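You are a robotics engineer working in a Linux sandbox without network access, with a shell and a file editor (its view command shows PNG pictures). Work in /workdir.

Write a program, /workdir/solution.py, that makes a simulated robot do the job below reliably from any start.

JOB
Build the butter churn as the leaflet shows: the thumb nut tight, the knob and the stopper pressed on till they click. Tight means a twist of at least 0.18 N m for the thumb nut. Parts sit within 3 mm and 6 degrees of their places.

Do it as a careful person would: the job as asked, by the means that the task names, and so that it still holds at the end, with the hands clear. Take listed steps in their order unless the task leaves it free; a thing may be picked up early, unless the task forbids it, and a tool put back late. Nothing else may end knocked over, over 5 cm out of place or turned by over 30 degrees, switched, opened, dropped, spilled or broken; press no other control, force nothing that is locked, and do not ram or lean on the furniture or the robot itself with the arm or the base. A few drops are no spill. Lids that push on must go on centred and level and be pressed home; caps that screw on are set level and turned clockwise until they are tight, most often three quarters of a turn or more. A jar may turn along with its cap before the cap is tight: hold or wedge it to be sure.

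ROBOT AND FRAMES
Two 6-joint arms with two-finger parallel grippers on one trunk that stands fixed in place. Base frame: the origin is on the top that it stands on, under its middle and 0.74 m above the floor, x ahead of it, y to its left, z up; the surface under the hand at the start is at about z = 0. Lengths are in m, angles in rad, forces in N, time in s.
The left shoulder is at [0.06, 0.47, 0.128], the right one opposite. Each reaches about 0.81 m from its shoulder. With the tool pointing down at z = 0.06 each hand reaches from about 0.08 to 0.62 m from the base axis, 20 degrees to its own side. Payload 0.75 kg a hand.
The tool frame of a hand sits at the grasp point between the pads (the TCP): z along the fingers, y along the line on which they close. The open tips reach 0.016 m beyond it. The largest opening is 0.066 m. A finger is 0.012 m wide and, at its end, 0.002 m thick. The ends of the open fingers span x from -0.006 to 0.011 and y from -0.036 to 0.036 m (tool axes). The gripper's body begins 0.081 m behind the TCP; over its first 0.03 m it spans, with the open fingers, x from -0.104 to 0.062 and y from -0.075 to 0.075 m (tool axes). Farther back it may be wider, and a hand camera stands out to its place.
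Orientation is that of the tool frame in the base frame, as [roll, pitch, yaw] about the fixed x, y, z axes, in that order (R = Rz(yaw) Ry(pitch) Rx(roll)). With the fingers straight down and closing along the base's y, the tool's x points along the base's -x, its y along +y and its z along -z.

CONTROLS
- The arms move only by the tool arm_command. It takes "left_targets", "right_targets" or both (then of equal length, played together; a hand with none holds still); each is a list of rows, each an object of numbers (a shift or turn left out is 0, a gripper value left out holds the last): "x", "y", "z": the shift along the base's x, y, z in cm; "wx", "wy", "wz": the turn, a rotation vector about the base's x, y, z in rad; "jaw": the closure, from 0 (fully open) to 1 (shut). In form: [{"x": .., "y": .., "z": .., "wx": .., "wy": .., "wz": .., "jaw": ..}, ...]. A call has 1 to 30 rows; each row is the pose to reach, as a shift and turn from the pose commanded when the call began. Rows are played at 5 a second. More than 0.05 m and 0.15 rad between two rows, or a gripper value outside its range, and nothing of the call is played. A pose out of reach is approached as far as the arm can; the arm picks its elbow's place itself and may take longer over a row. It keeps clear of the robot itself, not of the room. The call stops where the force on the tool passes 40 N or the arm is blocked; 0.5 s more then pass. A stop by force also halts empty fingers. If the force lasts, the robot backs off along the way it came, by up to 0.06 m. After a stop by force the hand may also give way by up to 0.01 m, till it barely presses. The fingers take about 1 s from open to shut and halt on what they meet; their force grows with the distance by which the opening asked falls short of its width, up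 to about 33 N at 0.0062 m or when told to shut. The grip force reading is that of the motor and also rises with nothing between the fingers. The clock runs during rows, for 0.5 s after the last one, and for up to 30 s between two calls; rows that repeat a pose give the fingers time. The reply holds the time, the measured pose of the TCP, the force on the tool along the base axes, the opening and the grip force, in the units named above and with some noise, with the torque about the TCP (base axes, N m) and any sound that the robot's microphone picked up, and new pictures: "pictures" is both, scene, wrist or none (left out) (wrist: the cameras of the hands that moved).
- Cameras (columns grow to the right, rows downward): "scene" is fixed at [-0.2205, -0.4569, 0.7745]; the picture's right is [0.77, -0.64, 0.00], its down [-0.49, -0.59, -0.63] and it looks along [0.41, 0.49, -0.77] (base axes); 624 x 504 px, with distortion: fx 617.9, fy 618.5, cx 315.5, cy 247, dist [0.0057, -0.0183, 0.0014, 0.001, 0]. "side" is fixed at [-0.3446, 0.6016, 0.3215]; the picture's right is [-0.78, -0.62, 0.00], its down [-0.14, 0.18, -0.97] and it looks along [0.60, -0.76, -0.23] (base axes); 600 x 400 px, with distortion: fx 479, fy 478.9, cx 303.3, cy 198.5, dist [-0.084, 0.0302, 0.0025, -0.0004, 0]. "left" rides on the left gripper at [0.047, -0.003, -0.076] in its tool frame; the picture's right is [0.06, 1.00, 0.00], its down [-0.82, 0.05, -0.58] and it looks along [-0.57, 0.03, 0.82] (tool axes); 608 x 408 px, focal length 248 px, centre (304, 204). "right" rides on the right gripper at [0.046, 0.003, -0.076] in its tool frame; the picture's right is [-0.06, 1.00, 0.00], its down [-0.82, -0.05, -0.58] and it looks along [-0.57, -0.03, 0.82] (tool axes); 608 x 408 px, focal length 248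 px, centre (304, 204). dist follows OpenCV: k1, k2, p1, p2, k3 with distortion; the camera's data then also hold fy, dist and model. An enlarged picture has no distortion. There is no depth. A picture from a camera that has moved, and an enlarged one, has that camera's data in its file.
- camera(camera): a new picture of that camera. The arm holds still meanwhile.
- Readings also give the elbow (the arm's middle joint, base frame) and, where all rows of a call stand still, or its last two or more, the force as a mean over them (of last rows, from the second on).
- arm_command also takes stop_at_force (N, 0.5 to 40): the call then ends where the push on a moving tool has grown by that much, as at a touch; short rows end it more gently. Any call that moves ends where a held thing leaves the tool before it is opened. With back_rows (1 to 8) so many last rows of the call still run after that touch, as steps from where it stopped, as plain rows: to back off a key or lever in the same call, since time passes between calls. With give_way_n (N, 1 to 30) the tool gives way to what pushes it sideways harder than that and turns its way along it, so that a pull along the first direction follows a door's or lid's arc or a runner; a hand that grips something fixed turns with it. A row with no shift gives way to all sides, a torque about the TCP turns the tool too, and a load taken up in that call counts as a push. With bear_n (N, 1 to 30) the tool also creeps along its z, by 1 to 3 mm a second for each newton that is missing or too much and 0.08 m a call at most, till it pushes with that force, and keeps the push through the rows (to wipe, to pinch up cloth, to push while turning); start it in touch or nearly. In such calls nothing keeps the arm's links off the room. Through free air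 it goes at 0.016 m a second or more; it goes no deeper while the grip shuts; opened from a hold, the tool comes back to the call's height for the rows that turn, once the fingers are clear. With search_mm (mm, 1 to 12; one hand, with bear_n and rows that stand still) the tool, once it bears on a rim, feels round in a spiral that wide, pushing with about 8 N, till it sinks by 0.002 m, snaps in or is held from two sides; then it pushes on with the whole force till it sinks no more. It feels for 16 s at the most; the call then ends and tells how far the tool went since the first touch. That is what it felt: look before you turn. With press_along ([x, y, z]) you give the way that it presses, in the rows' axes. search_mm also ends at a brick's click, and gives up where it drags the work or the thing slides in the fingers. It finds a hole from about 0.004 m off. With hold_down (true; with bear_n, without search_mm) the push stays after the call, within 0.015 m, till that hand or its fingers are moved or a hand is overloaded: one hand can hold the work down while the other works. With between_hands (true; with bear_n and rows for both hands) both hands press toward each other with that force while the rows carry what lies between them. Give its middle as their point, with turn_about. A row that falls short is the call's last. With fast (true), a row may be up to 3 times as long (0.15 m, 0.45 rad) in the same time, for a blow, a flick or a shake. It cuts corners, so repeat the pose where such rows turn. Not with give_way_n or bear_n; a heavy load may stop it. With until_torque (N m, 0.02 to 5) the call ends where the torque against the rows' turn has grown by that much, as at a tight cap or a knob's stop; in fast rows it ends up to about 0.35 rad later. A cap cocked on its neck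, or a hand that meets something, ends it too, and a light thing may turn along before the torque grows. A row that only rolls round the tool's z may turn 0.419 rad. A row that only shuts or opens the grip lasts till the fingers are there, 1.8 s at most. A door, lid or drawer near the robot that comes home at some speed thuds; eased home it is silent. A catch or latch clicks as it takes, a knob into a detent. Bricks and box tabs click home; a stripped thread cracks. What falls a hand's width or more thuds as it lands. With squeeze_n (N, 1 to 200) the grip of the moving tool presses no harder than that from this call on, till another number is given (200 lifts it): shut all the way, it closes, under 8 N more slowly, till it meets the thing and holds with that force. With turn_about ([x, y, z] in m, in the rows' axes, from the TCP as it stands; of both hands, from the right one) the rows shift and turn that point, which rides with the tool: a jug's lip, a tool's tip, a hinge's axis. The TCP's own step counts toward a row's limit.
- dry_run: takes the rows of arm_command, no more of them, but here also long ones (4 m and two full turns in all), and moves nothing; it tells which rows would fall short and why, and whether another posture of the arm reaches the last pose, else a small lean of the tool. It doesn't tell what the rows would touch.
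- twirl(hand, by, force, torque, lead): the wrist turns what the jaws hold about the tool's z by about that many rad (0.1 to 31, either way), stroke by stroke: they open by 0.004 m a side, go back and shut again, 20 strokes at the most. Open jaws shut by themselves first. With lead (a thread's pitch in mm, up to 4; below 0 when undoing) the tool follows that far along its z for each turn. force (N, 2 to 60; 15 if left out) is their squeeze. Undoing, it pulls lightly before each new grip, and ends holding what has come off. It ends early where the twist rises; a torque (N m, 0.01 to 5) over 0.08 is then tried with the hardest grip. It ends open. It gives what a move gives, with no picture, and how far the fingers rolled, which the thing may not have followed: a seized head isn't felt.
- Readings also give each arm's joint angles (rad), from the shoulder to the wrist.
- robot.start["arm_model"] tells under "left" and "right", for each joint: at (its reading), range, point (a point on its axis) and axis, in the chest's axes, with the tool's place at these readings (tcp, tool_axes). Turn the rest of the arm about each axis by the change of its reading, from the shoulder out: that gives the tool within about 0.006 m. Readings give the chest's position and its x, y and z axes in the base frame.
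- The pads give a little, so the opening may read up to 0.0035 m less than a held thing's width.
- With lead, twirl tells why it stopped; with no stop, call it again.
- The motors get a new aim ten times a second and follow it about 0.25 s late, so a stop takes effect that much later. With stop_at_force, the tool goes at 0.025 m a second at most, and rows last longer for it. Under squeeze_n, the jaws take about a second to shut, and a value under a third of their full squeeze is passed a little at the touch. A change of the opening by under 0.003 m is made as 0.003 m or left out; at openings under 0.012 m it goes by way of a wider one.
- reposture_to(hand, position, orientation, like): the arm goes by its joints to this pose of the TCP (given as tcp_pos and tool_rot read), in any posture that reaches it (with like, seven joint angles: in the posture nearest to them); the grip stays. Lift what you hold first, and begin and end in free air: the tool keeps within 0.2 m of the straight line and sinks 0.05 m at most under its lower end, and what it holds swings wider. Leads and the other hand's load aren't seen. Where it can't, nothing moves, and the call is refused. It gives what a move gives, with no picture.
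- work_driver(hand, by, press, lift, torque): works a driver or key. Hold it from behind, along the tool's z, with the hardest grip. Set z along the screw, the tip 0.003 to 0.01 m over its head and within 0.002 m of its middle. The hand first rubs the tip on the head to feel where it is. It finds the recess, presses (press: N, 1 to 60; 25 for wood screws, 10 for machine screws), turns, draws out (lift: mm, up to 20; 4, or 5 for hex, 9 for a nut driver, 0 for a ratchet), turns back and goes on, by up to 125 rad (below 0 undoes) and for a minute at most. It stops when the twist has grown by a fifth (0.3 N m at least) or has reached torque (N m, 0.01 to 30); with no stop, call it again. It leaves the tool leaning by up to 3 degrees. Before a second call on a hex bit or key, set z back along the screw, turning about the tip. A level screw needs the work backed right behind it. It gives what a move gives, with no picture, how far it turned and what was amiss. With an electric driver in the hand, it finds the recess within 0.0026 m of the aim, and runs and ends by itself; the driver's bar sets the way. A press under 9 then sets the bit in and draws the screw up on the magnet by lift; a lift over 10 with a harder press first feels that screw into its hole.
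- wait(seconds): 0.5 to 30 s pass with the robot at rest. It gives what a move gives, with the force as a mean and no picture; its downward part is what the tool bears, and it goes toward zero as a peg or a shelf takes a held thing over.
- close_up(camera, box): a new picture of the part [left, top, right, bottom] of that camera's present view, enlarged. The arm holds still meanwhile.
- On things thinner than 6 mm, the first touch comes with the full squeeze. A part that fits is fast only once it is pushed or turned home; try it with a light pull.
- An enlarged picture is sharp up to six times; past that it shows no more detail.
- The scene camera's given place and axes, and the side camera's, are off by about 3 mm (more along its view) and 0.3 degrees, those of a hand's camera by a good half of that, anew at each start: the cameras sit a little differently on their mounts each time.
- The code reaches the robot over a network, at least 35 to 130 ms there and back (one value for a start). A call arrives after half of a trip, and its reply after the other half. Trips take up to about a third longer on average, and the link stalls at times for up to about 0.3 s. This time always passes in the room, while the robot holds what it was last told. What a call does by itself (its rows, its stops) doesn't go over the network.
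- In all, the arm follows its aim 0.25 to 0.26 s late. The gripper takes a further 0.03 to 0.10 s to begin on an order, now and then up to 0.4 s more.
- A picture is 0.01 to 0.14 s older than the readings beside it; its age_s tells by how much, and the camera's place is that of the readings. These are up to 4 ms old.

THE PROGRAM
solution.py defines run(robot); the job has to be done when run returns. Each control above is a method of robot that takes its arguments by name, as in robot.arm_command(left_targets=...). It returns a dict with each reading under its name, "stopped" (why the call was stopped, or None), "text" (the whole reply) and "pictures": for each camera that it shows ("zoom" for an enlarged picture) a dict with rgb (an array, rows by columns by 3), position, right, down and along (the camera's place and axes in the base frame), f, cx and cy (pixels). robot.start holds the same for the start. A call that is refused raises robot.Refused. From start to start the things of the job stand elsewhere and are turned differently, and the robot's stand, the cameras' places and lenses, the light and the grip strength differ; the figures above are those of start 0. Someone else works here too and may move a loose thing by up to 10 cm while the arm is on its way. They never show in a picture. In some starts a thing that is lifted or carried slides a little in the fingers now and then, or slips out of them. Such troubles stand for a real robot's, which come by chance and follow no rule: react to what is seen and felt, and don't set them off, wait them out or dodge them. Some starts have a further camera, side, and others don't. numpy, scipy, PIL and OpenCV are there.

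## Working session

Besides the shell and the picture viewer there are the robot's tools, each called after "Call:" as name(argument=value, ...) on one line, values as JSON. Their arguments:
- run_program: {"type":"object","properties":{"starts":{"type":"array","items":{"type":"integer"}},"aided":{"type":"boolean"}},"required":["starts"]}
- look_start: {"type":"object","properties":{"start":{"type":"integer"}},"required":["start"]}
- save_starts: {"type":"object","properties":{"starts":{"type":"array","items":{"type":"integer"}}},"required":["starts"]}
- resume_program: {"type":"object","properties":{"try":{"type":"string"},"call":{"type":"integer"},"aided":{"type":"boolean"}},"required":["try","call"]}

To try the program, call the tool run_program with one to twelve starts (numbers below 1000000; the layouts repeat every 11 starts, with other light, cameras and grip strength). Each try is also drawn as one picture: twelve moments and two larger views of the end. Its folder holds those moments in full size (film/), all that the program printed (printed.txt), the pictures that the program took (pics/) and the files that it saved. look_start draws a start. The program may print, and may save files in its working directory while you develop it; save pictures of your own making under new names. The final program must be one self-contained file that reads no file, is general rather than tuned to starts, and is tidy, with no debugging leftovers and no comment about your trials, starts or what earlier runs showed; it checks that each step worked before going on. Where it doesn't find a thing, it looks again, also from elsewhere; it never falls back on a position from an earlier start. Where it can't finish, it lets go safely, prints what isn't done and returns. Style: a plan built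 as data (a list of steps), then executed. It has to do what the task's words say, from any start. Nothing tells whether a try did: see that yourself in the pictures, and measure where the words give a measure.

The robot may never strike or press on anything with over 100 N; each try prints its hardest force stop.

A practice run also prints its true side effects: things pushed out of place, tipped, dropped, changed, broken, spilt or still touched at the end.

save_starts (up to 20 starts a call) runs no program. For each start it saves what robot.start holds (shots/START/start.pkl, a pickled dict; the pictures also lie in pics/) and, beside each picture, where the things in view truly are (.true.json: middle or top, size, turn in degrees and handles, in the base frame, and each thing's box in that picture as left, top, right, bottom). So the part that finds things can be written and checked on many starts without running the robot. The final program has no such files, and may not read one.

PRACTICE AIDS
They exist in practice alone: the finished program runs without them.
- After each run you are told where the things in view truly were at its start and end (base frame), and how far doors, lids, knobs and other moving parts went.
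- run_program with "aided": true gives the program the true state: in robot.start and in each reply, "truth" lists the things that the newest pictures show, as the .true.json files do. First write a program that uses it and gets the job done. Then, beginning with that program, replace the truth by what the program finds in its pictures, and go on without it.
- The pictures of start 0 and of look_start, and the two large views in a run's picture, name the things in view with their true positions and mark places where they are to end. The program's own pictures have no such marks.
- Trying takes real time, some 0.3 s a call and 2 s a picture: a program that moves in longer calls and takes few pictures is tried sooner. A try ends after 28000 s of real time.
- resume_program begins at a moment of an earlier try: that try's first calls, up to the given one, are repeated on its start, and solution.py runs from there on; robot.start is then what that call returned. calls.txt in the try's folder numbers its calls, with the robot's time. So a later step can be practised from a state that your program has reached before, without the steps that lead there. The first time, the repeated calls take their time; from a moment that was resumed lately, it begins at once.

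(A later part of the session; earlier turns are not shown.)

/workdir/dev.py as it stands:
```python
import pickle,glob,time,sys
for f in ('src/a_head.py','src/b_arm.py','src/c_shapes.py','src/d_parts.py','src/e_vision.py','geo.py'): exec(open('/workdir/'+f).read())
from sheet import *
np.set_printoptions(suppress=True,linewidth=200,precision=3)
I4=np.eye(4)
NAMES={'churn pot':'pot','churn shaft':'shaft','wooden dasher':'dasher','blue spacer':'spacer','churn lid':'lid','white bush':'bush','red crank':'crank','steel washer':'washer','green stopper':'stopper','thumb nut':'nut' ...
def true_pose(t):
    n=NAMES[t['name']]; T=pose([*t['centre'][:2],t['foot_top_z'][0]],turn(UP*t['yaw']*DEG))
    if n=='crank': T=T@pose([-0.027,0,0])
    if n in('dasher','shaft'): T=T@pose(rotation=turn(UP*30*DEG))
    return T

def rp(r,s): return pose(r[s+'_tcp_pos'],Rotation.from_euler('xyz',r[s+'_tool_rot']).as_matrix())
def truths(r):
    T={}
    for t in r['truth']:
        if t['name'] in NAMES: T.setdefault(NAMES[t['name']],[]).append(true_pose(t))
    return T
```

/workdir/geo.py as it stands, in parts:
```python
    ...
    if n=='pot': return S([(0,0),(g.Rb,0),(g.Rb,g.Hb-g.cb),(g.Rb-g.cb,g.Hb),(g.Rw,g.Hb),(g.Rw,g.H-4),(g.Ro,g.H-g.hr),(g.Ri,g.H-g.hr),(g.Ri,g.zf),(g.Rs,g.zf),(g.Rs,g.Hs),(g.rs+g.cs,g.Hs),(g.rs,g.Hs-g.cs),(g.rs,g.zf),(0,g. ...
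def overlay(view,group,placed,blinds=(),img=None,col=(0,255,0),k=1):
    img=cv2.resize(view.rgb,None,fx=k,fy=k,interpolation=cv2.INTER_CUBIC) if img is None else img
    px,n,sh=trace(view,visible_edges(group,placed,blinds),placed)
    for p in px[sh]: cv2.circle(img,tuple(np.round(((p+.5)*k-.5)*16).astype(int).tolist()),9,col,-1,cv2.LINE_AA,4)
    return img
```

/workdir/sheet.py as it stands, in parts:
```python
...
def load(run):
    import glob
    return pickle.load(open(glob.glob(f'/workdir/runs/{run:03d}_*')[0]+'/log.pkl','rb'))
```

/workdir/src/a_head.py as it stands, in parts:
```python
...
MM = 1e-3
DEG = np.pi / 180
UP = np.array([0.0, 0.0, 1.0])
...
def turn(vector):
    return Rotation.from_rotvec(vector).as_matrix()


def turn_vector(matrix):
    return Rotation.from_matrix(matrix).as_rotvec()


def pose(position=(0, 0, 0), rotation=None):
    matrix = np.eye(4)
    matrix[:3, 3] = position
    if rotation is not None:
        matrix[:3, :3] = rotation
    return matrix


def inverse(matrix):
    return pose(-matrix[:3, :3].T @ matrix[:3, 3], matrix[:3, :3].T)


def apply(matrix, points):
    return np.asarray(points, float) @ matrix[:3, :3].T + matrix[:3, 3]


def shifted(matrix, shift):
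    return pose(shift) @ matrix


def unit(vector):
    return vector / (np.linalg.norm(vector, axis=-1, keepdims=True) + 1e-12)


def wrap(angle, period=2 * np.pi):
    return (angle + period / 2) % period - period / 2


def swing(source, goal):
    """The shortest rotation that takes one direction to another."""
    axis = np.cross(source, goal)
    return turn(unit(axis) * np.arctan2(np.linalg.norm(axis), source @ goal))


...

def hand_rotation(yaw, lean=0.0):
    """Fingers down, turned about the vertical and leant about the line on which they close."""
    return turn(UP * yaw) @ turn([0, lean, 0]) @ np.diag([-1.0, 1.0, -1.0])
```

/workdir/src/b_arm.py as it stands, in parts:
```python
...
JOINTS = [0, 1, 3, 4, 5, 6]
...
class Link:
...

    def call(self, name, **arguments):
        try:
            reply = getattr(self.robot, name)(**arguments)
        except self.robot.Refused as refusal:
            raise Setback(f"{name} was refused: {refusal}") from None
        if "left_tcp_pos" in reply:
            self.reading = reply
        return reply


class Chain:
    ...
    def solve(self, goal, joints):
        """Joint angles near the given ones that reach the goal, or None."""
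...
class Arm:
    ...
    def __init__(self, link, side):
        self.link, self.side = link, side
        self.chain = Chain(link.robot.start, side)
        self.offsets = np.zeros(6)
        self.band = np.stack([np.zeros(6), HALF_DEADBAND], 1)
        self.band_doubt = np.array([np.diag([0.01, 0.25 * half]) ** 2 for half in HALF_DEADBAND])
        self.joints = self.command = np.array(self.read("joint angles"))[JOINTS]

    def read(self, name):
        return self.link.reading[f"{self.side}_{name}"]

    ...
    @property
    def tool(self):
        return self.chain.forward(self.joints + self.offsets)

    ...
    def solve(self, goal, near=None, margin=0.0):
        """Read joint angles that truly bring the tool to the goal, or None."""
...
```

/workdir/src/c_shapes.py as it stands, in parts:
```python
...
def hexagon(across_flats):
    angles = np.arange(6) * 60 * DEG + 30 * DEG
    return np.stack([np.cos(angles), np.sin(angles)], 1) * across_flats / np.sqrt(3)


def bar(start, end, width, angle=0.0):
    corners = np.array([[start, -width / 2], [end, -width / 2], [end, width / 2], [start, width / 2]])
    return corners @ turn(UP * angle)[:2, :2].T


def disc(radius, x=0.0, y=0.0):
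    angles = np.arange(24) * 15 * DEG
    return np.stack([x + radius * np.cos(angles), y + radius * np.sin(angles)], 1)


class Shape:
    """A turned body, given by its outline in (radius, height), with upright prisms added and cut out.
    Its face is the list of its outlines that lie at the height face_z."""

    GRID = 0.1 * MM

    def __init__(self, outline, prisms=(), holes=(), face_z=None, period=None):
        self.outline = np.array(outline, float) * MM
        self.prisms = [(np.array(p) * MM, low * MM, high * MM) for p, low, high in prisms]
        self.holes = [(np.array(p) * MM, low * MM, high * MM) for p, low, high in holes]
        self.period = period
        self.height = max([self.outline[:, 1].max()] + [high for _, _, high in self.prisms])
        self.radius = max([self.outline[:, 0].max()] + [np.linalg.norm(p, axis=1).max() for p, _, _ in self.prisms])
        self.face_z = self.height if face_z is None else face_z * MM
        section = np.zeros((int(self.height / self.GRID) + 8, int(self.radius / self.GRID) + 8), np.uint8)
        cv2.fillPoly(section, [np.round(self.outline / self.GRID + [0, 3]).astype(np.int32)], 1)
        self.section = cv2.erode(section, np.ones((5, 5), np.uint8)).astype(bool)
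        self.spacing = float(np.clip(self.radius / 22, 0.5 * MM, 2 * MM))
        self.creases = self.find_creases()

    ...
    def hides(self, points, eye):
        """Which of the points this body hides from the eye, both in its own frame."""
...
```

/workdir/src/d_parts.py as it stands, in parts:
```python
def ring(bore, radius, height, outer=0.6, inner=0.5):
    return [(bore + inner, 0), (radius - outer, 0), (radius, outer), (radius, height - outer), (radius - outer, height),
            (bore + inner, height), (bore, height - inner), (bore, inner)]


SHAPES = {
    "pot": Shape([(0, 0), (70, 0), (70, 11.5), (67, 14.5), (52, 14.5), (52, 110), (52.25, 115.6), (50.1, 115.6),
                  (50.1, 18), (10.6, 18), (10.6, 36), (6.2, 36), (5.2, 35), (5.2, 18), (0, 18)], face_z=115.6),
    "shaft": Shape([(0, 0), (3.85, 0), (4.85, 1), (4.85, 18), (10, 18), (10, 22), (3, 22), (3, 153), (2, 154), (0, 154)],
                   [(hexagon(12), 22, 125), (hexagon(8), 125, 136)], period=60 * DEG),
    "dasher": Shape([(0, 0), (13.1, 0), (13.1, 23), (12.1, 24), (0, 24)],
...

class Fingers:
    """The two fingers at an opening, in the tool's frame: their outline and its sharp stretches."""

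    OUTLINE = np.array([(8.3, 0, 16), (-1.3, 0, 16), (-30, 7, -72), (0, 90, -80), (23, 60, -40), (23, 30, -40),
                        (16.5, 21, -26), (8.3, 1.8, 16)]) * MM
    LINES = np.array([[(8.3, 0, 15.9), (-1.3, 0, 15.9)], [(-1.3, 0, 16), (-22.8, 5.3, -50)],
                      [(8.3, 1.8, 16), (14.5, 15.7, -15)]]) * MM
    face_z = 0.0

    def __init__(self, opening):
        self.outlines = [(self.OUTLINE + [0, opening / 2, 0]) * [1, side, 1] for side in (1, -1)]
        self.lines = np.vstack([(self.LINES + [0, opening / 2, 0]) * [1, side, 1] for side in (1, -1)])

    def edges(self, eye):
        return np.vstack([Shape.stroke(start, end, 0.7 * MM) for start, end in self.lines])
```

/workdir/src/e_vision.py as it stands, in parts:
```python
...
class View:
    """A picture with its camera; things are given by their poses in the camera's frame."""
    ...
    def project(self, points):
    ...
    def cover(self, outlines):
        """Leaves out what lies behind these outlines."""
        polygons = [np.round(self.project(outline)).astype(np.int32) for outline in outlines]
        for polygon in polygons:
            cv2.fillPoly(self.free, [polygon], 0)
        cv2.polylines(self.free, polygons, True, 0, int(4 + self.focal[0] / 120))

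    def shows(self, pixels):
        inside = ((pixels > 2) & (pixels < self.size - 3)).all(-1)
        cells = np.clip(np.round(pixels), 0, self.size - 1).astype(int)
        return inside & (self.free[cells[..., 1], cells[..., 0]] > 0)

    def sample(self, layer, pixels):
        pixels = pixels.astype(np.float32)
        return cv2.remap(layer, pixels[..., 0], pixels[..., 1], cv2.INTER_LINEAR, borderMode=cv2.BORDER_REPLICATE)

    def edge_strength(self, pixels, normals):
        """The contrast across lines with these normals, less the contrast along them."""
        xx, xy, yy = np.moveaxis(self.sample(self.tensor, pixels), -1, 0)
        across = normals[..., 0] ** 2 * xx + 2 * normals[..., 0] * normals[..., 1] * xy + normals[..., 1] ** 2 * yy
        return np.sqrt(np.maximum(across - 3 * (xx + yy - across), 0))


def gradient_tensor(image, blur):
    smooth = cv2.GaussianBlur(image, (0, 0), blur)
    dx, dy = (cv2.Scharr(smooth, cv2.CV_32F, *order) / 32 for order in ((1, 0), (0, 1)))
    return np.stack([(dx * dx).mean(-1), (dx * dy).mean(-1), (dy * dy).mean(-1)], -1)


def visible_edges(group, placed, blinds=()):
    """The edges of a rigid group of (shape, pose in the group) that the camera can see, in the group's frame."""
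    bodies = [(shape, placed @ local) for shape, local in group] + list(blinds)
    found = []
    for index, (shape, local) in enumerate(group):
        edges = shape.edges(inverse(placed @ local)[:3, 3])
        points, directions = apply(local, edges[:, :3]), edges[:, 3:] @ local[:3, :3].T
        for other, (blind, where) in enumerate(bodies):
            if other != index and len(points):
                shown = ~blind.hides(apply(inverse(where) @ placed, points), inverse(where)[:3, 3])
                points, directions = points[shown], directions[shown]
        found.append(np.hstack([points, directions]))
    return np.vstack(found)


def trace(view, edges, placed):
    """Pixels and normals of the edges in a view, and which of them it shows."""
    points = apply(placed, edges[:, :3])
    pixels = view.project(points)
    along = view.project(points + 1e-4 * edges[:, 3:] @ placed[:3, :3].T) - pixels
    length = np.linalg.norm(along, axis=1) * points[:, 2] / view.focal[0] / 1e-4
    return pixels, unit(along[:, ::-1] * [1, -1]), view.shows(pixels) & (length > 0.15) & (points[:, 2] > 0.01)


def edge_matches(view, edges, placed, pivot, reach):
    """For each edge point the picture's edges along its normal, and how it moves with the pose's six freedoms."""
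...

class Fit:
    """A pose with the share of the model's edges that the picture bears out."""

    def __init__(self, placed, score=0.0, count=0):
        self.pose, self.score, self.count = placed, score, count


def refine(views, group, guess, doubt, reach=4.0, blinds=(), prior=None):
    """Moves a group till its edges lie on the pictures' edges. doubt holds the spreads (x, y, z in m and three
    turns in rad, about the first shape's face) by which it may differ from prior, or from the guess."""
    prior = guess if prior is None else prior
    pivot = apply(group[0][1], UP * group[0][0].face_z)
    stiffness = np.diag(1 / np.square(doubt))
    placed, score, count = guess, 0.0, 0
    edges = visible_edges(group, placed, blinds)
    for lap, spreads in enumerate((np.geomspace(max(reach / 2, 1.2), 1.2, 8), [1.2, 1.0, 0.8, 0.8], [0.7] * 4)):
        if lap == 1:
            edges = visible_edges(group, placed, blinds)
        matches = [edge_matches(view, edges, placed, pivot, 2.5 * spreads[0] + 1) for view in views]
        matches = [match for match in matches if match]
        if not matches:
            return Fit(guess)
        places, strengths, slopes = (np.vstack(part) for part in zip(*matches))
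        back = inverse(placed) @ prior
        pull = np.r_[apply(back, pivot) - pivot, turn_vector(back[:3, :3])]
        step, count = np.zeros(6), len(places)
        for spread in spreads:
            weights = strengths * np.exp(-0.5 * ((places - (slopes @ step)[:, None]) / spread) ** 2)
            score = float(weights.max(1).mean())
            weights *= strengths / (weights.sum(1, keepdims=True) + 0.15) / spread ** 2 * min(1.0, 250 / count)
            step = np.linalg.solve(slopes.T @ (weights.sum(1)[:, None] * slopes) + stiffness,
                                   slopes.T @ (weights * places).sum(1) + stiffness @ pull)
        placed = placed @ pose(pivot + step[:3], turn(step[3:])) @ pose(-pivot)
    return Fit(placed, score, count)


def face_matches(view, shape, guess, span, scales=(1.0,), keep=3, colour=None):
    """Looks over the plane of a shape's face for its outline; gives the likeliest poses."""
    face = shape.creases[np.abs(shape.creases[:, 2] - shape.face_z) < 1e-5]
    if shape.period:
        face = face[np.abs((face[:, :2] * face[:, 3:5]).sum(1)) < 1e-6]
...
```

View /workdir/v/a.png

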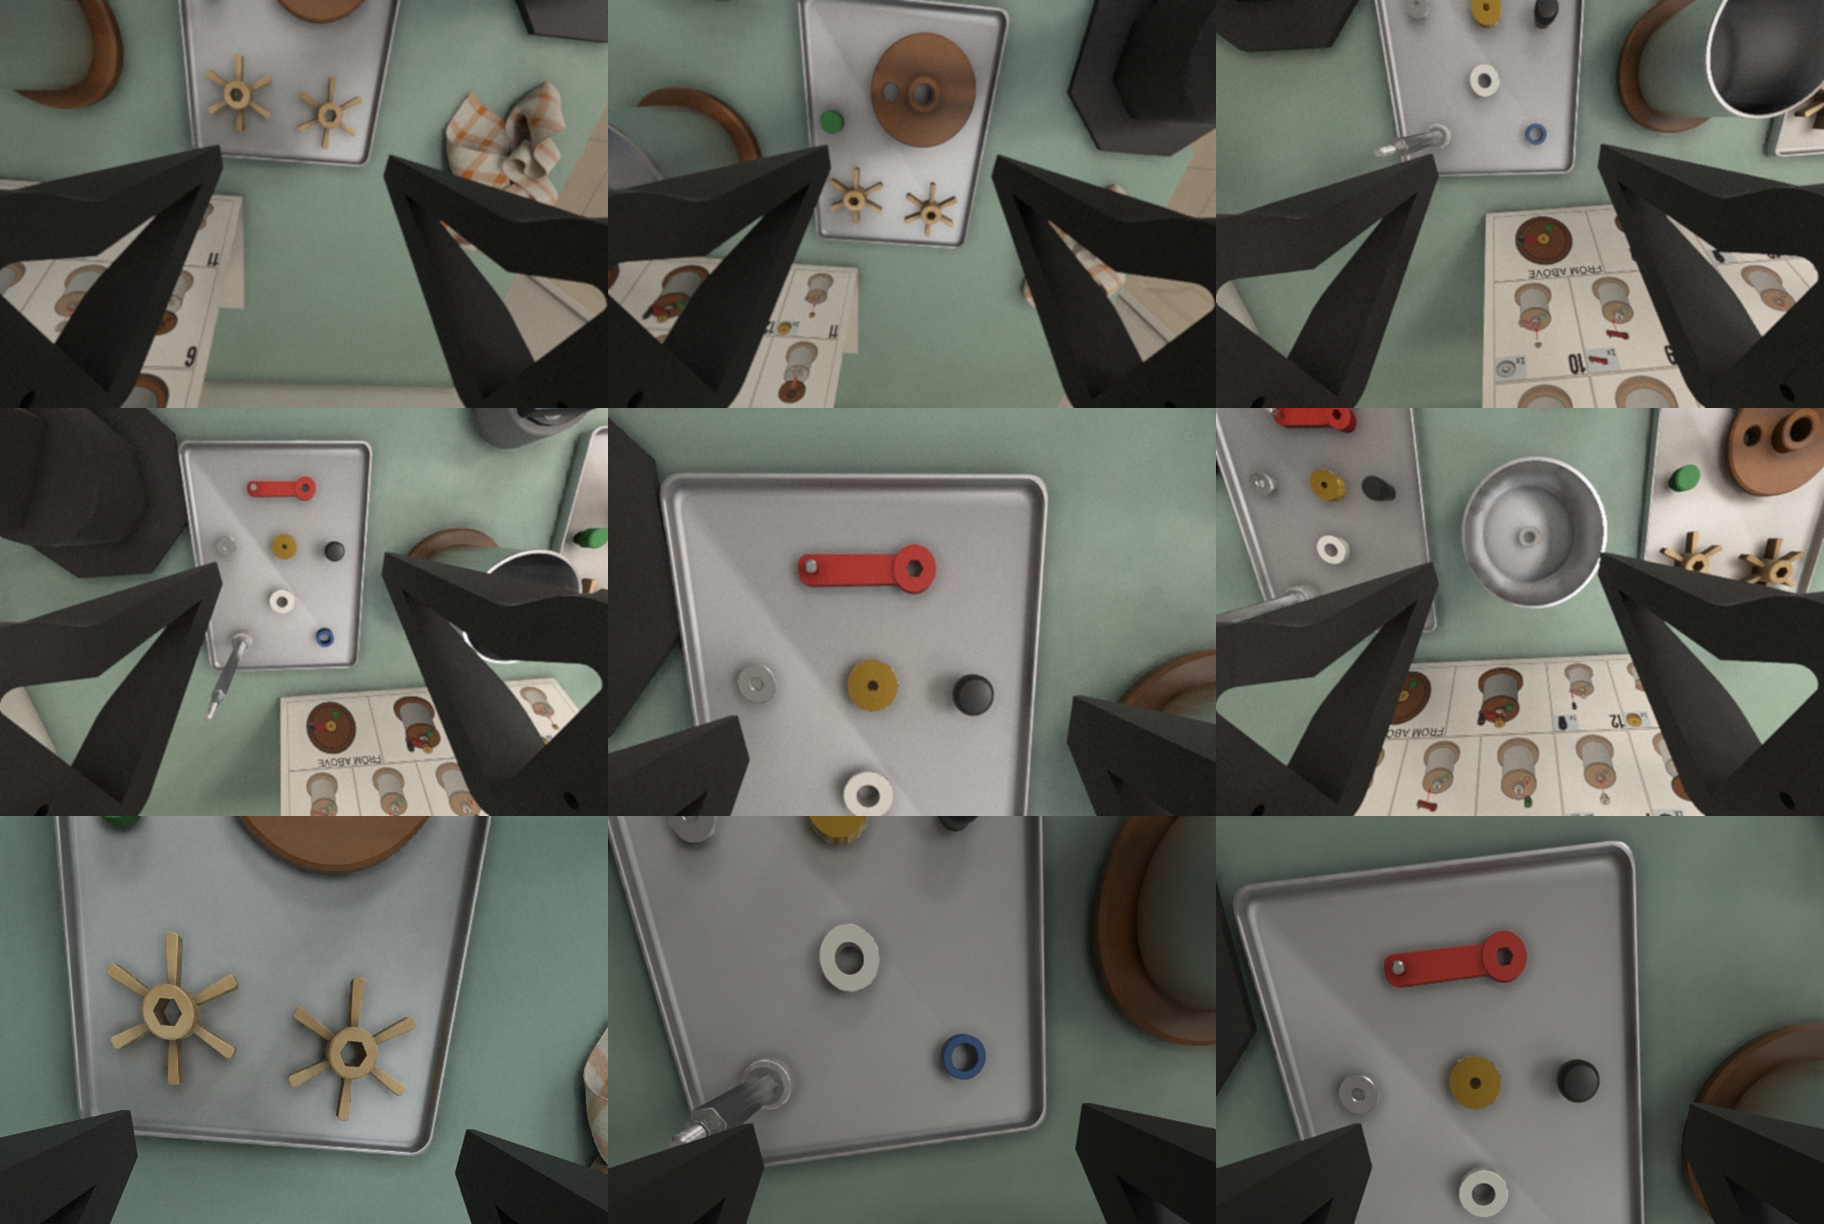

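```bash
cd /workdir; cat > t4.py <<'E'
exec(open('dev.py').read())
C={}
for k in range(20):
    r=pickle.load(open(f'shots/{k}/start.pkl','rb'))
    import json
    for cam in ('scene',):
        v=View(r['pictures'][cam]); hsv=cv2.cvtColor(v.rgb.astype(np.float32)/255,cv2.COLOR_RGB2HSV)
        for t in json.load(open(f'shots/{k}/pics/000_{cam}.true.json'))['things']:
            if t['name'] in NAMES:
                n=NAMES[t['name']]; S=SHAPES[n]; R=dict(pot=60,lid=48,shaft=8,dasher=10,spacer=10,bush=11,stopper=6,crank=8,washer=7,nut=9,knob=5)[n]; z=dict(pot=14,lid=17,shaft=22,crank=12).get(n,S.height*1e3)
                P=np.c_[disc(R),np.full(24,z)]*MM; px=v.project(apply(inverse(v.given)@true_pose(t),P))
                c=np.median(v.sample(v.rgb.astype(np.float32),px[None])[0],0); C.setdefault(n,[]).append(cv2.cvtColor((c/255).astype(np.float32)[None,None],cv2.COLOR_RGB2HSV)[0,0])
for n,c in C.items():
    c=np.array(c); print(n,'H',np.percentile(wrap(c[:,0]-40,360)+40,[10,25,50,75,90]).round(),'S',np.percentile(c[:,1],[10,25,50,75,90]).round(2),'V',np.percentile(c[:,2],[10,50,90]).round(2))
E
python3 t4.py
```

```text
pot H [18. 22. 26. 35. 43.] S [0.13 0.2  0.3  0.47 0.55] V [0.22 0.27 0.32]
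shaft H [ 30.  41.  75. 165. 200.] S [0.02 0.03 0.04 0.05 0.13] V [0.34 0.41 0.5 ]
dasher H [31. 34. 37. 41. 44.] S [0.22 0.25 0.34 0.4  0.44] V [0.43 0.59 0.77]
spacer H [-135.  211.  216.  217.  218.] S [0.17 0.28 0.39 0.48 0.53] V [0.28 0.36 0.48]
lid H [22. 23. 25. 26. 27.] S [0.44 0.45 0.49 0.55 0.57] V [0.38 0.44 0.55]
bush H [ 33.  38.  45.  92. 122.] S [0.02 0.04 0.05 0.08 0.1 ] V [0.51 0.63 0.84]
crank H [2. 3. 3. 4. 5.] S [0.56 0.57 0.62 0.69 0.74] V [0.39 0.49 0.64]
washer H [ 24.  39.  49. 146. 194.] S [0.03 0.03 0.04 0.07 0.13] V [0.37 0.5  0.65]
stopper H [115. 121. 125. 127. 130.] S [0.39 0.41 0.43 0.47 0.48] V [0.4  0.45 0.54]
nut H [41. 42. 42. 44. 46.] S [0.59 0.63 0.64 0.67 0.71] V [0.37 0.59 0.81]
knob H [ 20.  33.  59. 181. 216.] S [0.02 0.04 0.05 0.08 0.09] V [0.14 0.21 0.31]
```

```bash
cd /workdir; python3 - <<'E'
s=open('src/b_arm.py').read()
s=s.replace('''        self.joints = self.command = np.array(self.read("joint angles"))[JOINTS]
''','''        self.joints = self.command = self.read_joints()
''')
s=s.replace('''    def call(self, name, **arguments):
        reply = self.link.call(name, **arguments)
        self.joints = np.array(self.read("joint angles"))[JOINTS]
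        return reply
''','''    def read_joints(self):
        """The joint angles, made finer by the tool's read pose."""
        joints = np.array(self.read("joint angles"))[JOINTS]
        finer = self.chain.solve(pose(self.read("tcp_pos"), Rotation.from_euler("xyz", self.read("tool_rot")).as_matrix()), joints)
        return joints if finer is None or np.abs(finer - joints).max() > 0.004 else finer

    def call(self, name, **arguments):
        reply = self.link.call(name, **arguments)
        self.joints = self.read_joints()
        return reply
''')
s=s.replace("    def tool(self):","    def pose(self):")
open('src/b_arm.py','w').write(s)

s=open('src/c_shapes.py').read()
s=s.replace('''    Its face is the list of its outlines that lie at the height face_z."""''','''    face holds the height and the radii of the circles by which it is best picked out from above; colour its
    ranges of hue, saturation and value; period the angle after which it repeats, if it isn't round."""''')
s=s.replace("def __init__(self, outline, prisms=(), holes=(), face_z=None, period=None):","def __init__(self, outline, face, colour=None, prisms=(), holes=(), period=None):")
s=s.replace("        self.period = period\n","        self.face, self.face_radii = UP * face[0] * MM, np.array(face[1:]) * MM\n        self.colour, self.period = colour, period\n")
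s=s.replace("        self.face_z = self.height if face_z is None else face_z * MM\n","")
s+='''
    def likeness(self, rgb):
        """Which of these colours could be this body's."""
        hue, saturation, value = np.moveaxis(cv2.cvtColor(np.float32(rgb) / 255, cv2.COLOR_RGB2HSV), -1, 0)
        if self.colour is None:
            return np.ones_like(hue)
        (first, last), (palest, fullest), (darkest, brightest) = self.colour
        return np.float32(((hue - first) % 360 <= last - first) & (saturation >= palest) & (saturation <= fullest)
                          & (value >= darkest) & (value <= brightest))
'''
open('src/c_shapes.py','w').write(s)

s=open('src/d_parts.py').read()
a=s.index('SHAPES = {'); b=s.index('class Fingers')
s=s[:a]+'''GREY = ((0, 360), (0, 0.25), (0.15, 1))
SHAPES = {
    "pot": Shape([(0, 0), (70, 0), (70, 11.5), (67, 14.5), (52, 14.5), (52, 110), (52.25, 115.6), (50.1, 115.6),
                  (50.1, 18), (10.6, 18), (10.6, 36), (6.2, 36), (5.2, 35), (5.2, 18), (0, 18)], (115.6, 52.25, 50.1)),
    "shaft": Shape([(0, 18), (10, 18), (10, 22), (3, 22), (3, 153), (2, 154), (0, 154)], (22, 10), GREY,
                   [(hexagon(12), 22, 125), (hexagon(8), 125, 136)], period=60 * DEG),
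    "dasher": Shape([(0, 0), (13.1, 0), (13.1, 23), (12.1, 24), (0, 24)], (23.5, 13, 6.7), ((22, 52), (0.15, 0.68), (0.2, 1)),
                    [(bar(12, 37, 5.5, k * 60 * DEG), 0, 12.5) for k in range(6)], [(hexagon(12.8), 0, 24)], 60 * DEG),
    "spacer": Shape(ring(7.3, 12, 14), (14, 11.9, 7.4), ((190, 245), (0.28, 1), (0.08, 1))),
    "lid": Shape([(10.4, 0), (47, 0), (49, 2), (49, 9), (56, 9), (56, 15), (54, 17), (17, 17), (17, 26.8), (15.8, 28),
                  (11.4, 28), (10.4, 27)], (15, 56), ((8, 36), (0.3, 0.9), (0.12, 1)),
                 holes=[(disc(9.2, 34.6), 0, 17)], period=360 * DEG),
    "bush": Shape([(7.3, 0), (8.9, 0), (9.9, 1), (9.9, 12), (15, 12), (15, 19.4), (14.4, 20), (7.3, 20)], (20, 15, 7.3),
                  ((0, 360), (0, 0.25), (0.3, 1))),
    "stopper": Shape([(0, 0), (7, 0), (8.5, 1.5), (8.5, 10), (12, 10), (12, 22.5), (10.5, 24), (0, 24)], (22.5, 12),
                     ((100, 150), (0.33, 1), (0.08, 1))),
    "crank": Shape([(0, 0), (11, 0), (11, 11.4), (10.4, 12), (0, 12)], (12, 11, 4.5), ((-15, 14), (0.42, 1), (0.12, 1)),
                   [([(7, -7.5), (62, -7.5), (65, -4.5), (65, 4.5), (62, 7.5), (7, 7.5), (6.9, 0)], 2, 10),
                    (disc(3, 57.5), 10, 23.5)], [(hexagon(8.6), 0, 12)], 360 * DEG),
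    "washer": Shape(ring(3.5, 11, 3, 0.5), (2.7, 11, 3.7), GREY),
    "nut": Shape([(3.3, 0), (7.6, 0), (7.6, 4), (14.4, 4), (14.4, 15), (3.3, 15)], (15, 14.4, 3.3),
                 ((32, 58), (0.5, 1), (0.15, 1))),
    "knob": Shape([(0, 0), (8.6, 0), (8.6, 7.5), (11.5, 23), (10.6, 30), (8.3, 34), (0, 34)], (27, 11.2),
                  ((0, 360), (0, 0.4), (0, 0.38))),
}


'''+s[b:].replace("    face_z = 0.0\n","    face = np.zeros(3)\n")
open('src/d_parts.py','w').write(s)

s=open('src/e_vision.py').read()
a=s.index('def visible_edges'); b=s.index('def trace')
s=s[:a]+'''def visible_edges(shape, placed, blinds=()):
    """The edges of a shape that the camera can see past the blinds, a list of (shape, pose)."""
    edges = shape.edges(inverse(placed)[:3, 3])
    for blind, where in blinds:
        if len(edges):
            edges = edges[~blind.hides(apply(inverse(where) @ placed, edges[:, :3]), inverse(where)[:3, 3])]
    return edges


'''+s[b:s.index('class Fit')]+'''class Fit:
    """A pose, the share of the shape's visible edges that the picture bears out, and their number."""

    def __init__(self, placed, score=0.0, count=0):
        self.pose, self.score, self.count = placed, score, count


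def refine(view, shape, guess, doubt, reach=4.0, blinds=(), prior=None, pivot=None):
    """Moves a shape till its edges lie on the picture's. doubt holds the spreads (x, y, z and three turns about
    the pivot) by which it may differ from the prior pose; reach is how many pixels off the guess may be."""
    prior = guess if prior is None else prior
    pivot = shape.face if pivot is None else pivot
    stiffness = np.diag(1 / np.square(doubt))
    millimetre = MM * view.focal[0] / max(apply(guess, pivot)[2], 0.02)
    finest = max(0.7, 0.1 * millimetre)
    placed = guess
    for lap, spreads in enumerate((np.geomspace(max(reach / 2, 1.7 * finest), 1.7 * finest, 8),
                                   finest * np.array([1.7, 1.4, 1.2, 1.2]), [finest] * 4)):
        if lap < 2:
            edges = visible_edges(shape, placed, blinds)
        matches = edge_matches(view, edges, placed, pivot, 2.5 * spreads[0] + 1)
        if matches is None:
            return Fit(guess)
        places, strengths, slopes = matches
        back = inverse(placed) @ prior
        pull = np.r_[apply(back, pivot) - pivot, turn_vector(back[:3, :3])]
        step = np.zeros(6)
        for spread in spreads:
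            weights = strengths * np.exp(-0.5 * ((places - (slopes @ step)[:, None]) / spread) ** 2)
            score = float(weights.max(1).mean())
            weights *= strengths / (weights.sum(1, keepdims=True) + 0.15)
            weights *= min(1.0, 80 / len(places)) / (spread ** 2 + (0.25 * millimetre) ** 2)
            step = np.linalg.solve(slopes.T @ (weights.sum(1)[:, None] * slopes) + stiffness,
                                   slopes.T @ (weights * places).sum(1) + stiffness @ pull)
        placed = placed @ pose(pivot + step[:3], turn(step[3:])) @ pose(-pivot)
    return Fit(placed, score, len(places))


def face_matches(view, shape, guess, span, slack, keep):
    """Looks over the plane of a shape's face for its circles and colour, up to span from the guess and slack
    nearer or farther; gives the likeliest poses."""
    middle, radius = apply(guess, shape.face), shape.face_radii[0]
    distance = np.linalg.norm(middle)
    cell = max(min(radius / 22, 0.8 * MM), 0.7 * distance / view.focal[0], span / 280)
    steps = int(slack / distance * radius / cell + 0.5)
    scales = 1 + np.arange(-steps, steps + 1) * cell / radius
    border, half = int(radius * scales[-1] / cell) + 2, int(span / cell)
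    ticks = np.arange(-half - border, half + border + 1) * cell
    pixels = view.project(apply(guess, np.stack([*np.meshgrid(ticks, ticks), np.zeros((len(ticks),) * 2)], -1) + shape.face))
    image = view.sample(cv2.GaussianBlur(view.image, (0, 0), max(0.3, 0.4 * cell * view.focal[0] / distance)), pixels)
    shown = cv2.erode(np.float32(view.shows(pixels)), np.ones((3, 3), np.uint8))
    xx, xy, yy = np.moveaxis(gradient_tensor(image, 0.8), -1, 0)
    width = 2 * half + 1
    scores = np.zeros((len(scales), width, width), np.float32)
    for angle in np.arange(18) * 10 * DEG:
        across = np.cos(angle) ** 2 * xx + np.sin(2 * angle) * xy + np.sin(angle) ** 2 * yy
        layer = np.sqrt(np.maximum(across - 3 * (xx + yy - across), 0))
        layer = np.float32(shown * layer / (layer + 2.5 * view.faint) + 0.12 * (1 - shown))
        spokes = np.outer(np.r_[shape.face_radii, -shape.face_radii], [np.cos(angle), np.sin(angle)]) / cell
        for score, scale in zip(scores, scales):
            for column, row in np.round(spokes * scale).astype(int) + border:
                score += layer[row:row + width, column:column + width]
    band = np.zeros((2 * border + 1,) * 2, np.float32)
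    cv2.circle(band, (border, border), int(0.8 * radius / cell), 1.0, 1)
    likeness = cv2.filter2D(shown * shape.likeness(image ** 2 / 256 - 4) + 0.5 * (1 - shown), -1, band / band.sum())
    scores *= 0.1 + likeness[border:-border, border:-border]
    found = []
    for _ in range(keep):
        index, row, column = np.unravel_index(scores.argmax(), scores.shape)
        seen = apply(guess, shape.face + [(column - half) * cell, (row - half) * cell, 0])
        found.append((shifted(guess, seen / scales[index] - middle), shifted(guess, seen - middle)))
        gap = 3 if span < 30 * MM else int(min(radius, 8 * MM) / cell)
        scores[:, max(row - gap, 0):row + gap + 1, max(column - gap, 0):column + gap + 1] = 0
    return found


def best_turn(view, shape, placed, span, blinds=()):
    """Turns a shape about its axis to where its edges lie best on the picture's."""
    step = min(2 * DEG, max(1.2 * DEG, 0.6 * MM / shape.radius))
    scores, angles = [], np.arange(-span, span + 1e-6, step)
    for index, angle in enumerate(angles):
        if index % 12 == 0:
            edges = visible_edges(shape, spun(placed, angle + 6 * step), blinds)
            edges = edges[(np.abs((edges[:, :2] * edges[:, 3:5]).sum(1)) > 1e-6) | (np.abs(edges[:, 5]) > 0.99)]
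        pixels, normals, shown = trace(view, edges, spun(placed, angle))
        probes = pixels[:, None] + np.arange(-1.5, 2)[:, None] * normals[:, None]
        strength = view.edge_strength(probes, normals[:, None]).max(1)[shown] if len(edges) else np.zeros(0)
        scores.append((strength / (strength + 2 * view.faint)).sum() / (len(strength) + 20))
    return spun(placed, angles[np.argmax(scores)])


def colour_share(view, shape, placed):
    """How much of what shows of a shape's face has its colour."""
    pixels = view.project(apply(placed, np.c_[disc(0.8 * shape.face_radii[0]), np.zeros(24)] + shape.face))
    shown = view.shows(pixels)
    return shape.likeness(view.sample(view.rgb, pixels[None]))[0, shown].sum() / max(shown.sum(), 6)


def locate(view, shape, guess, span, slack, tilt, spin=0.0, blinds=(), keep=3):
    """Fits of a shape up to span beside the guess, slack above or below it, tilt and spin away, the best first."""
    starts = face_matches(view, shape, guess, span, slack, keep) + [(guess, guess)] * (span < 30 * MM)
    doubt = [span / 2, span / 2, slack / 2, tilt, tilt, 0.1]
    fits = []
    for start, prior in starts:
        if colour_share(view, shape, start) < 0.4:
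            continue
        if spin and shape.period:
            start = best_turn(view, shape, start, min(spin, shape.period / 2), blinds)
            prior = pose(prior[:3, 3], start[:3, :3])
        fits.append(refine(view, shape, start, doubt, 5 + 2 * view.focal[0] * tilt * shape.height / start[2, 3], blinds, prior))
    return sorted(fits, key=lambda fit: -fit.score)
'''
open('src/e_vision.py','w').write(s)
s=open('src/a_head.py').read()
s=s.replace('''def unit(vector):''','''def spun(matrix, angle):
    return matrix @ pose(rotation=turn(UP * angle))


def unit(vector):''')
s=s.replace('''def hand_rotation(''','''def upright(matrix, pivot):
    """The same pose, tipped about one of its points till its z axis is vertical."""
    return pose(apply(matrix, pivot), swing(matrix[:3, 2], UP) @ matrix[:3, :3]) @ pose(-pivot)


def hand_rotation(''')
open('src/a_head.py','w').write(s)
s=open('geo.py').read()
s=s[s.index('def overlay'):].replace("def overlay(view,group,","def overlay(view,shape,").replace("visible_edges(group,","visible_edges(shape,")
open('geo.py','w').write(s)
E
cat > t5.py <<'E'
exec(open('dev.py').read())
for st in (3,6,7,8,9):
    L=pickle.load(open(f'runs/009_start{st}/log.pkl','rb')); r0=L[0]['r']; T={}
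    for e in L:
        if 'truth' in e['r']:
            for n,W in truths(e['r']).items():
                if len(W)>len(T.get(n,[])): T[n]=W
    for e in L[1:]:
        if e['name'] not in('camera','close_up') or e['kw']['camera']=='scene': continue
        s=e['kw']['camera']; rr=e['reading']
        if abs(rr[s+'_tcp_pos'][0]-0.15)>.02 and rr[s+'_tcp_pos'][1]<-.1 or s=='left' and rr[s+'_tcp_pos'][0]>.2: continue
        v=View(r0['pictures'][s]); g=inverse(v.given)@rp(r0,s); mount=refine(v,Fingers(.066),g,[.002]*3+[.004]*3,reach=16).pose
        v=View(list(e['r']['pictures'].values())[0]); v.cover([apply(mount,o) for o in Fingers(.066).outlines]); cam=rp(rr,s)@inverse(mount); t0=time.time()
        print(st,s,e['name'][:3],end=': ')
        for n in (('dasher','lid','stopper') if s=='left' else ('pot',) if rr[s+'_tcp_pos'][1]>-.1 else ('nut','bush','spacer','knob','crank','washer','shaft')):
            S=SHAPES[n]; g=inverse(cam)@pose([.18,rr[s+'_tcp_pos'][1],T[n][0][2,3]])
            fs=locate(v,S,g,.18,.015,.05,np.pi,keep=5)
            ok=[min(np.linalg.norm(apply(cam@f.pose,S.face)-apply(W,S.face)) for W in T[n])<.035 for f in fs]
            print(n,' '.join(f"{f.score:.2f}{'*' if o else ''}/{f.count}" for f,o in list(zip(fs,ok))[:3 if n in('dasher','shaft','washer') else 2]),end=' | ')
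        print(round(time.time()-t0,1))
E
python3 t5.py
```

```text
3 left cam: dasher 0.72*/914 0.68*/950 0.68*/952 | lid 0.62*/692 0.62*/708 | stopper 0.70*/309 0.70*/309 | 2.2
3 left clo: dasher 0.69*/475 0.11/902 0.11/904 | lid 0.78*/688 0.34*/682 | stopper 0.76*/334 0.45*/326 | 2.3
3 right cam: nut 0.92*/266 0.92*/262 | bush 0.73*/438 0.36/457 | spacer 0.72*/567 | knob 0.65/321 0.63*/245 | crank 0.65*/471 0.46*/470 | washer 0.65/480 0.53/472 0.52/473 | shaft 0.42/434 0.28/678 0.19/686 | 2.3
3 right clo: nut 0.84*/253 0.19*/264 | bush 0.65*/439 0.35/438 | spacer  | knob 0.77*/234 0.21*/230 | crank 0.60*/475 0.44*/473 | washer 0.48*/475 0.47/479 0.32/474 | shaft 0.31/442 0.25/294 0.21/320 | 2.6
3 right cam: pot 0.76*/475 0.76*/448 | 0.3
3 right clo: pot 0.64*/422 0.52*/517 | 0.3
6 left cam: dasher 0.67*/935 0.64*/936 0.15/904 | lid 0.56*/697 0.55*/692 | stopper 0.65*/339 | 2.1
6 left clo: dasher 0.66*/726 0.66*/506 0.14/898 | lid 0.73*/694 0.40*/701 | stopper 0.68*/340 | 2.2
6 right cam: nut 0.94*/234 0.93*/230 | bush 0.83*/432 0.64/440 | spacer 0.80*/565 | knob 0.71*/233 0.66/299 | crank 0.57*/476 0.56*/477 | washer 0.64/478 0.49/481 0.45/482 | shaft 0.48*/687 0.23/669 0.21/650 | 2.3
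6 right clo: nut 0.89*/234 | bush 0.66*/433 0.45/332 | spacer 0.77*/544 0.23*/171 | knob 0.84*/234 0.47/310 | crank 0.48*/479 0.42*/495 | washer 0.51*/478 0.46/483 0.32/473 | shaft 0.52/249 0.15/644 0.13/669 | 2.7
6 right cam: pot 0.65*/381 0.34*/476 | 0.2
6 right clo: pot 0.38*/384 0.21*/483 | 0.3
7 left cam: dasher 0.56*/946 0.56*/942 0.55*/927 | lid 0.52*/706 0.52*/704 | stopper 0.61*/339 | 2.1
7 left clo: dasher 0.59*/572 0.12/907 0.12*/867 | lid 0.66*/701 0.33*/685 | stopper 0.58*/340 | 2.2
7 right cam: nut 0.89*/266 0.89*/268 | bush 0.69*/437 0.56/453 | spacer 0.56/566 0.56/567 | knob 0.67*/234 0.52/327 | crank 0.68*/480 0.47*/479 | washer 0.65/480 0.52/472 0.46/471 | shaft 0.30/679 0.28/661 0.20/672 | 2.2
7 right clo: nut 0.85*/263 0.28*/268 | bush 0.60*/379 0.26/438 | spacer  | knob 0.79*/230 0.20/316 | crank 0.59*/484 0.45*/478 | washer 0.56/485 0.47*/472 0.32/472 | shaft 0.27/267 0.23/662 0.22/275 | 2.5
7 right cam: pot 0.56*/449 0.50*/526 | 0.2
7 right clo: pot 0.62*/454 0.36*/594 | 0.2
8 left cam: dasher 0.64*/936 0.64*/938 0.60*/943 | lid 0.57*/692 0.56*/704 | stopper 0.63*/337 | 2.1
8 left clo: dasher 0.64*/743 0.29*/857 0.11*/791 | lid 0.72*/691 0.29*/701 | stopper 0.64*/338 | 2.2
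8 right cam: nut 0.91*/267 0.90*/265 | bush 0.71*/439 0.59/441 | spacer 0.68*/568 | knob 0.61*/241 0.51/320 | crank 0.67*/481 0.49/480 | washer 0.62/481 0.50/472 0.48/471 | shaft 0.28/678 0.27/621 0.24/674 | 2.1
8 right clo: nut 0.82*/256 0.23*/273 | bush 0.59*/369 0.28*/438 | spacer  | knob 0.74*/234 0.24*/234 | crank 0.60*/476 0.45/500 | washer 0.52/485 0.46*/473 0.28/472 | shaft 0.36/249 0.22/663 0.18/270 | 2.5
8 right cam: pot 0.75*/472 0.56*/416 | 0.2
8 right clo: pot 0.75*/481 0.54*/419 | 0.2
9 left cam: dasher 0.64*/942 0.63*/942 0.63*/928 | lid 0.58*/704 0.58*/701 | stopper 0.65*/341 | 2.1
9 left clo: dasher 0.63*/461 0.13*/737 0.12/902 | lid 0.69*/699 0.30*/692 | stopper 0.67*/342 0.39*/342 | 2.1
9 right cam: nut 0.89/266 0.88/266 | bush 0.74*/438 0.37/437 | spacer 0.65/566 | knob 0.61/240 0.56/315 | crank 0.70/473 0.69/478 | washer 0.65/484 0.51/471 0.48/472 | shaft 0.31*/687 0.30/680 0.29/633 | 2.1
9 right clo: nut 0.87/258 | bush 0.64*/438 0.33/436 | spacer  | knob 0.75/234 0.24/242 | crank 0.63/479 0.44/479 | washer 0.55/472 0.51/492 0.31/472 | shaft 0.35/264 0.21/663 0.20/290 | 2.5
9 right cam: pot 0.79*/465 0.53*/602 | 0.3
9 right clo: pot 0.62*/465 0.23*/545 | 0.3
```

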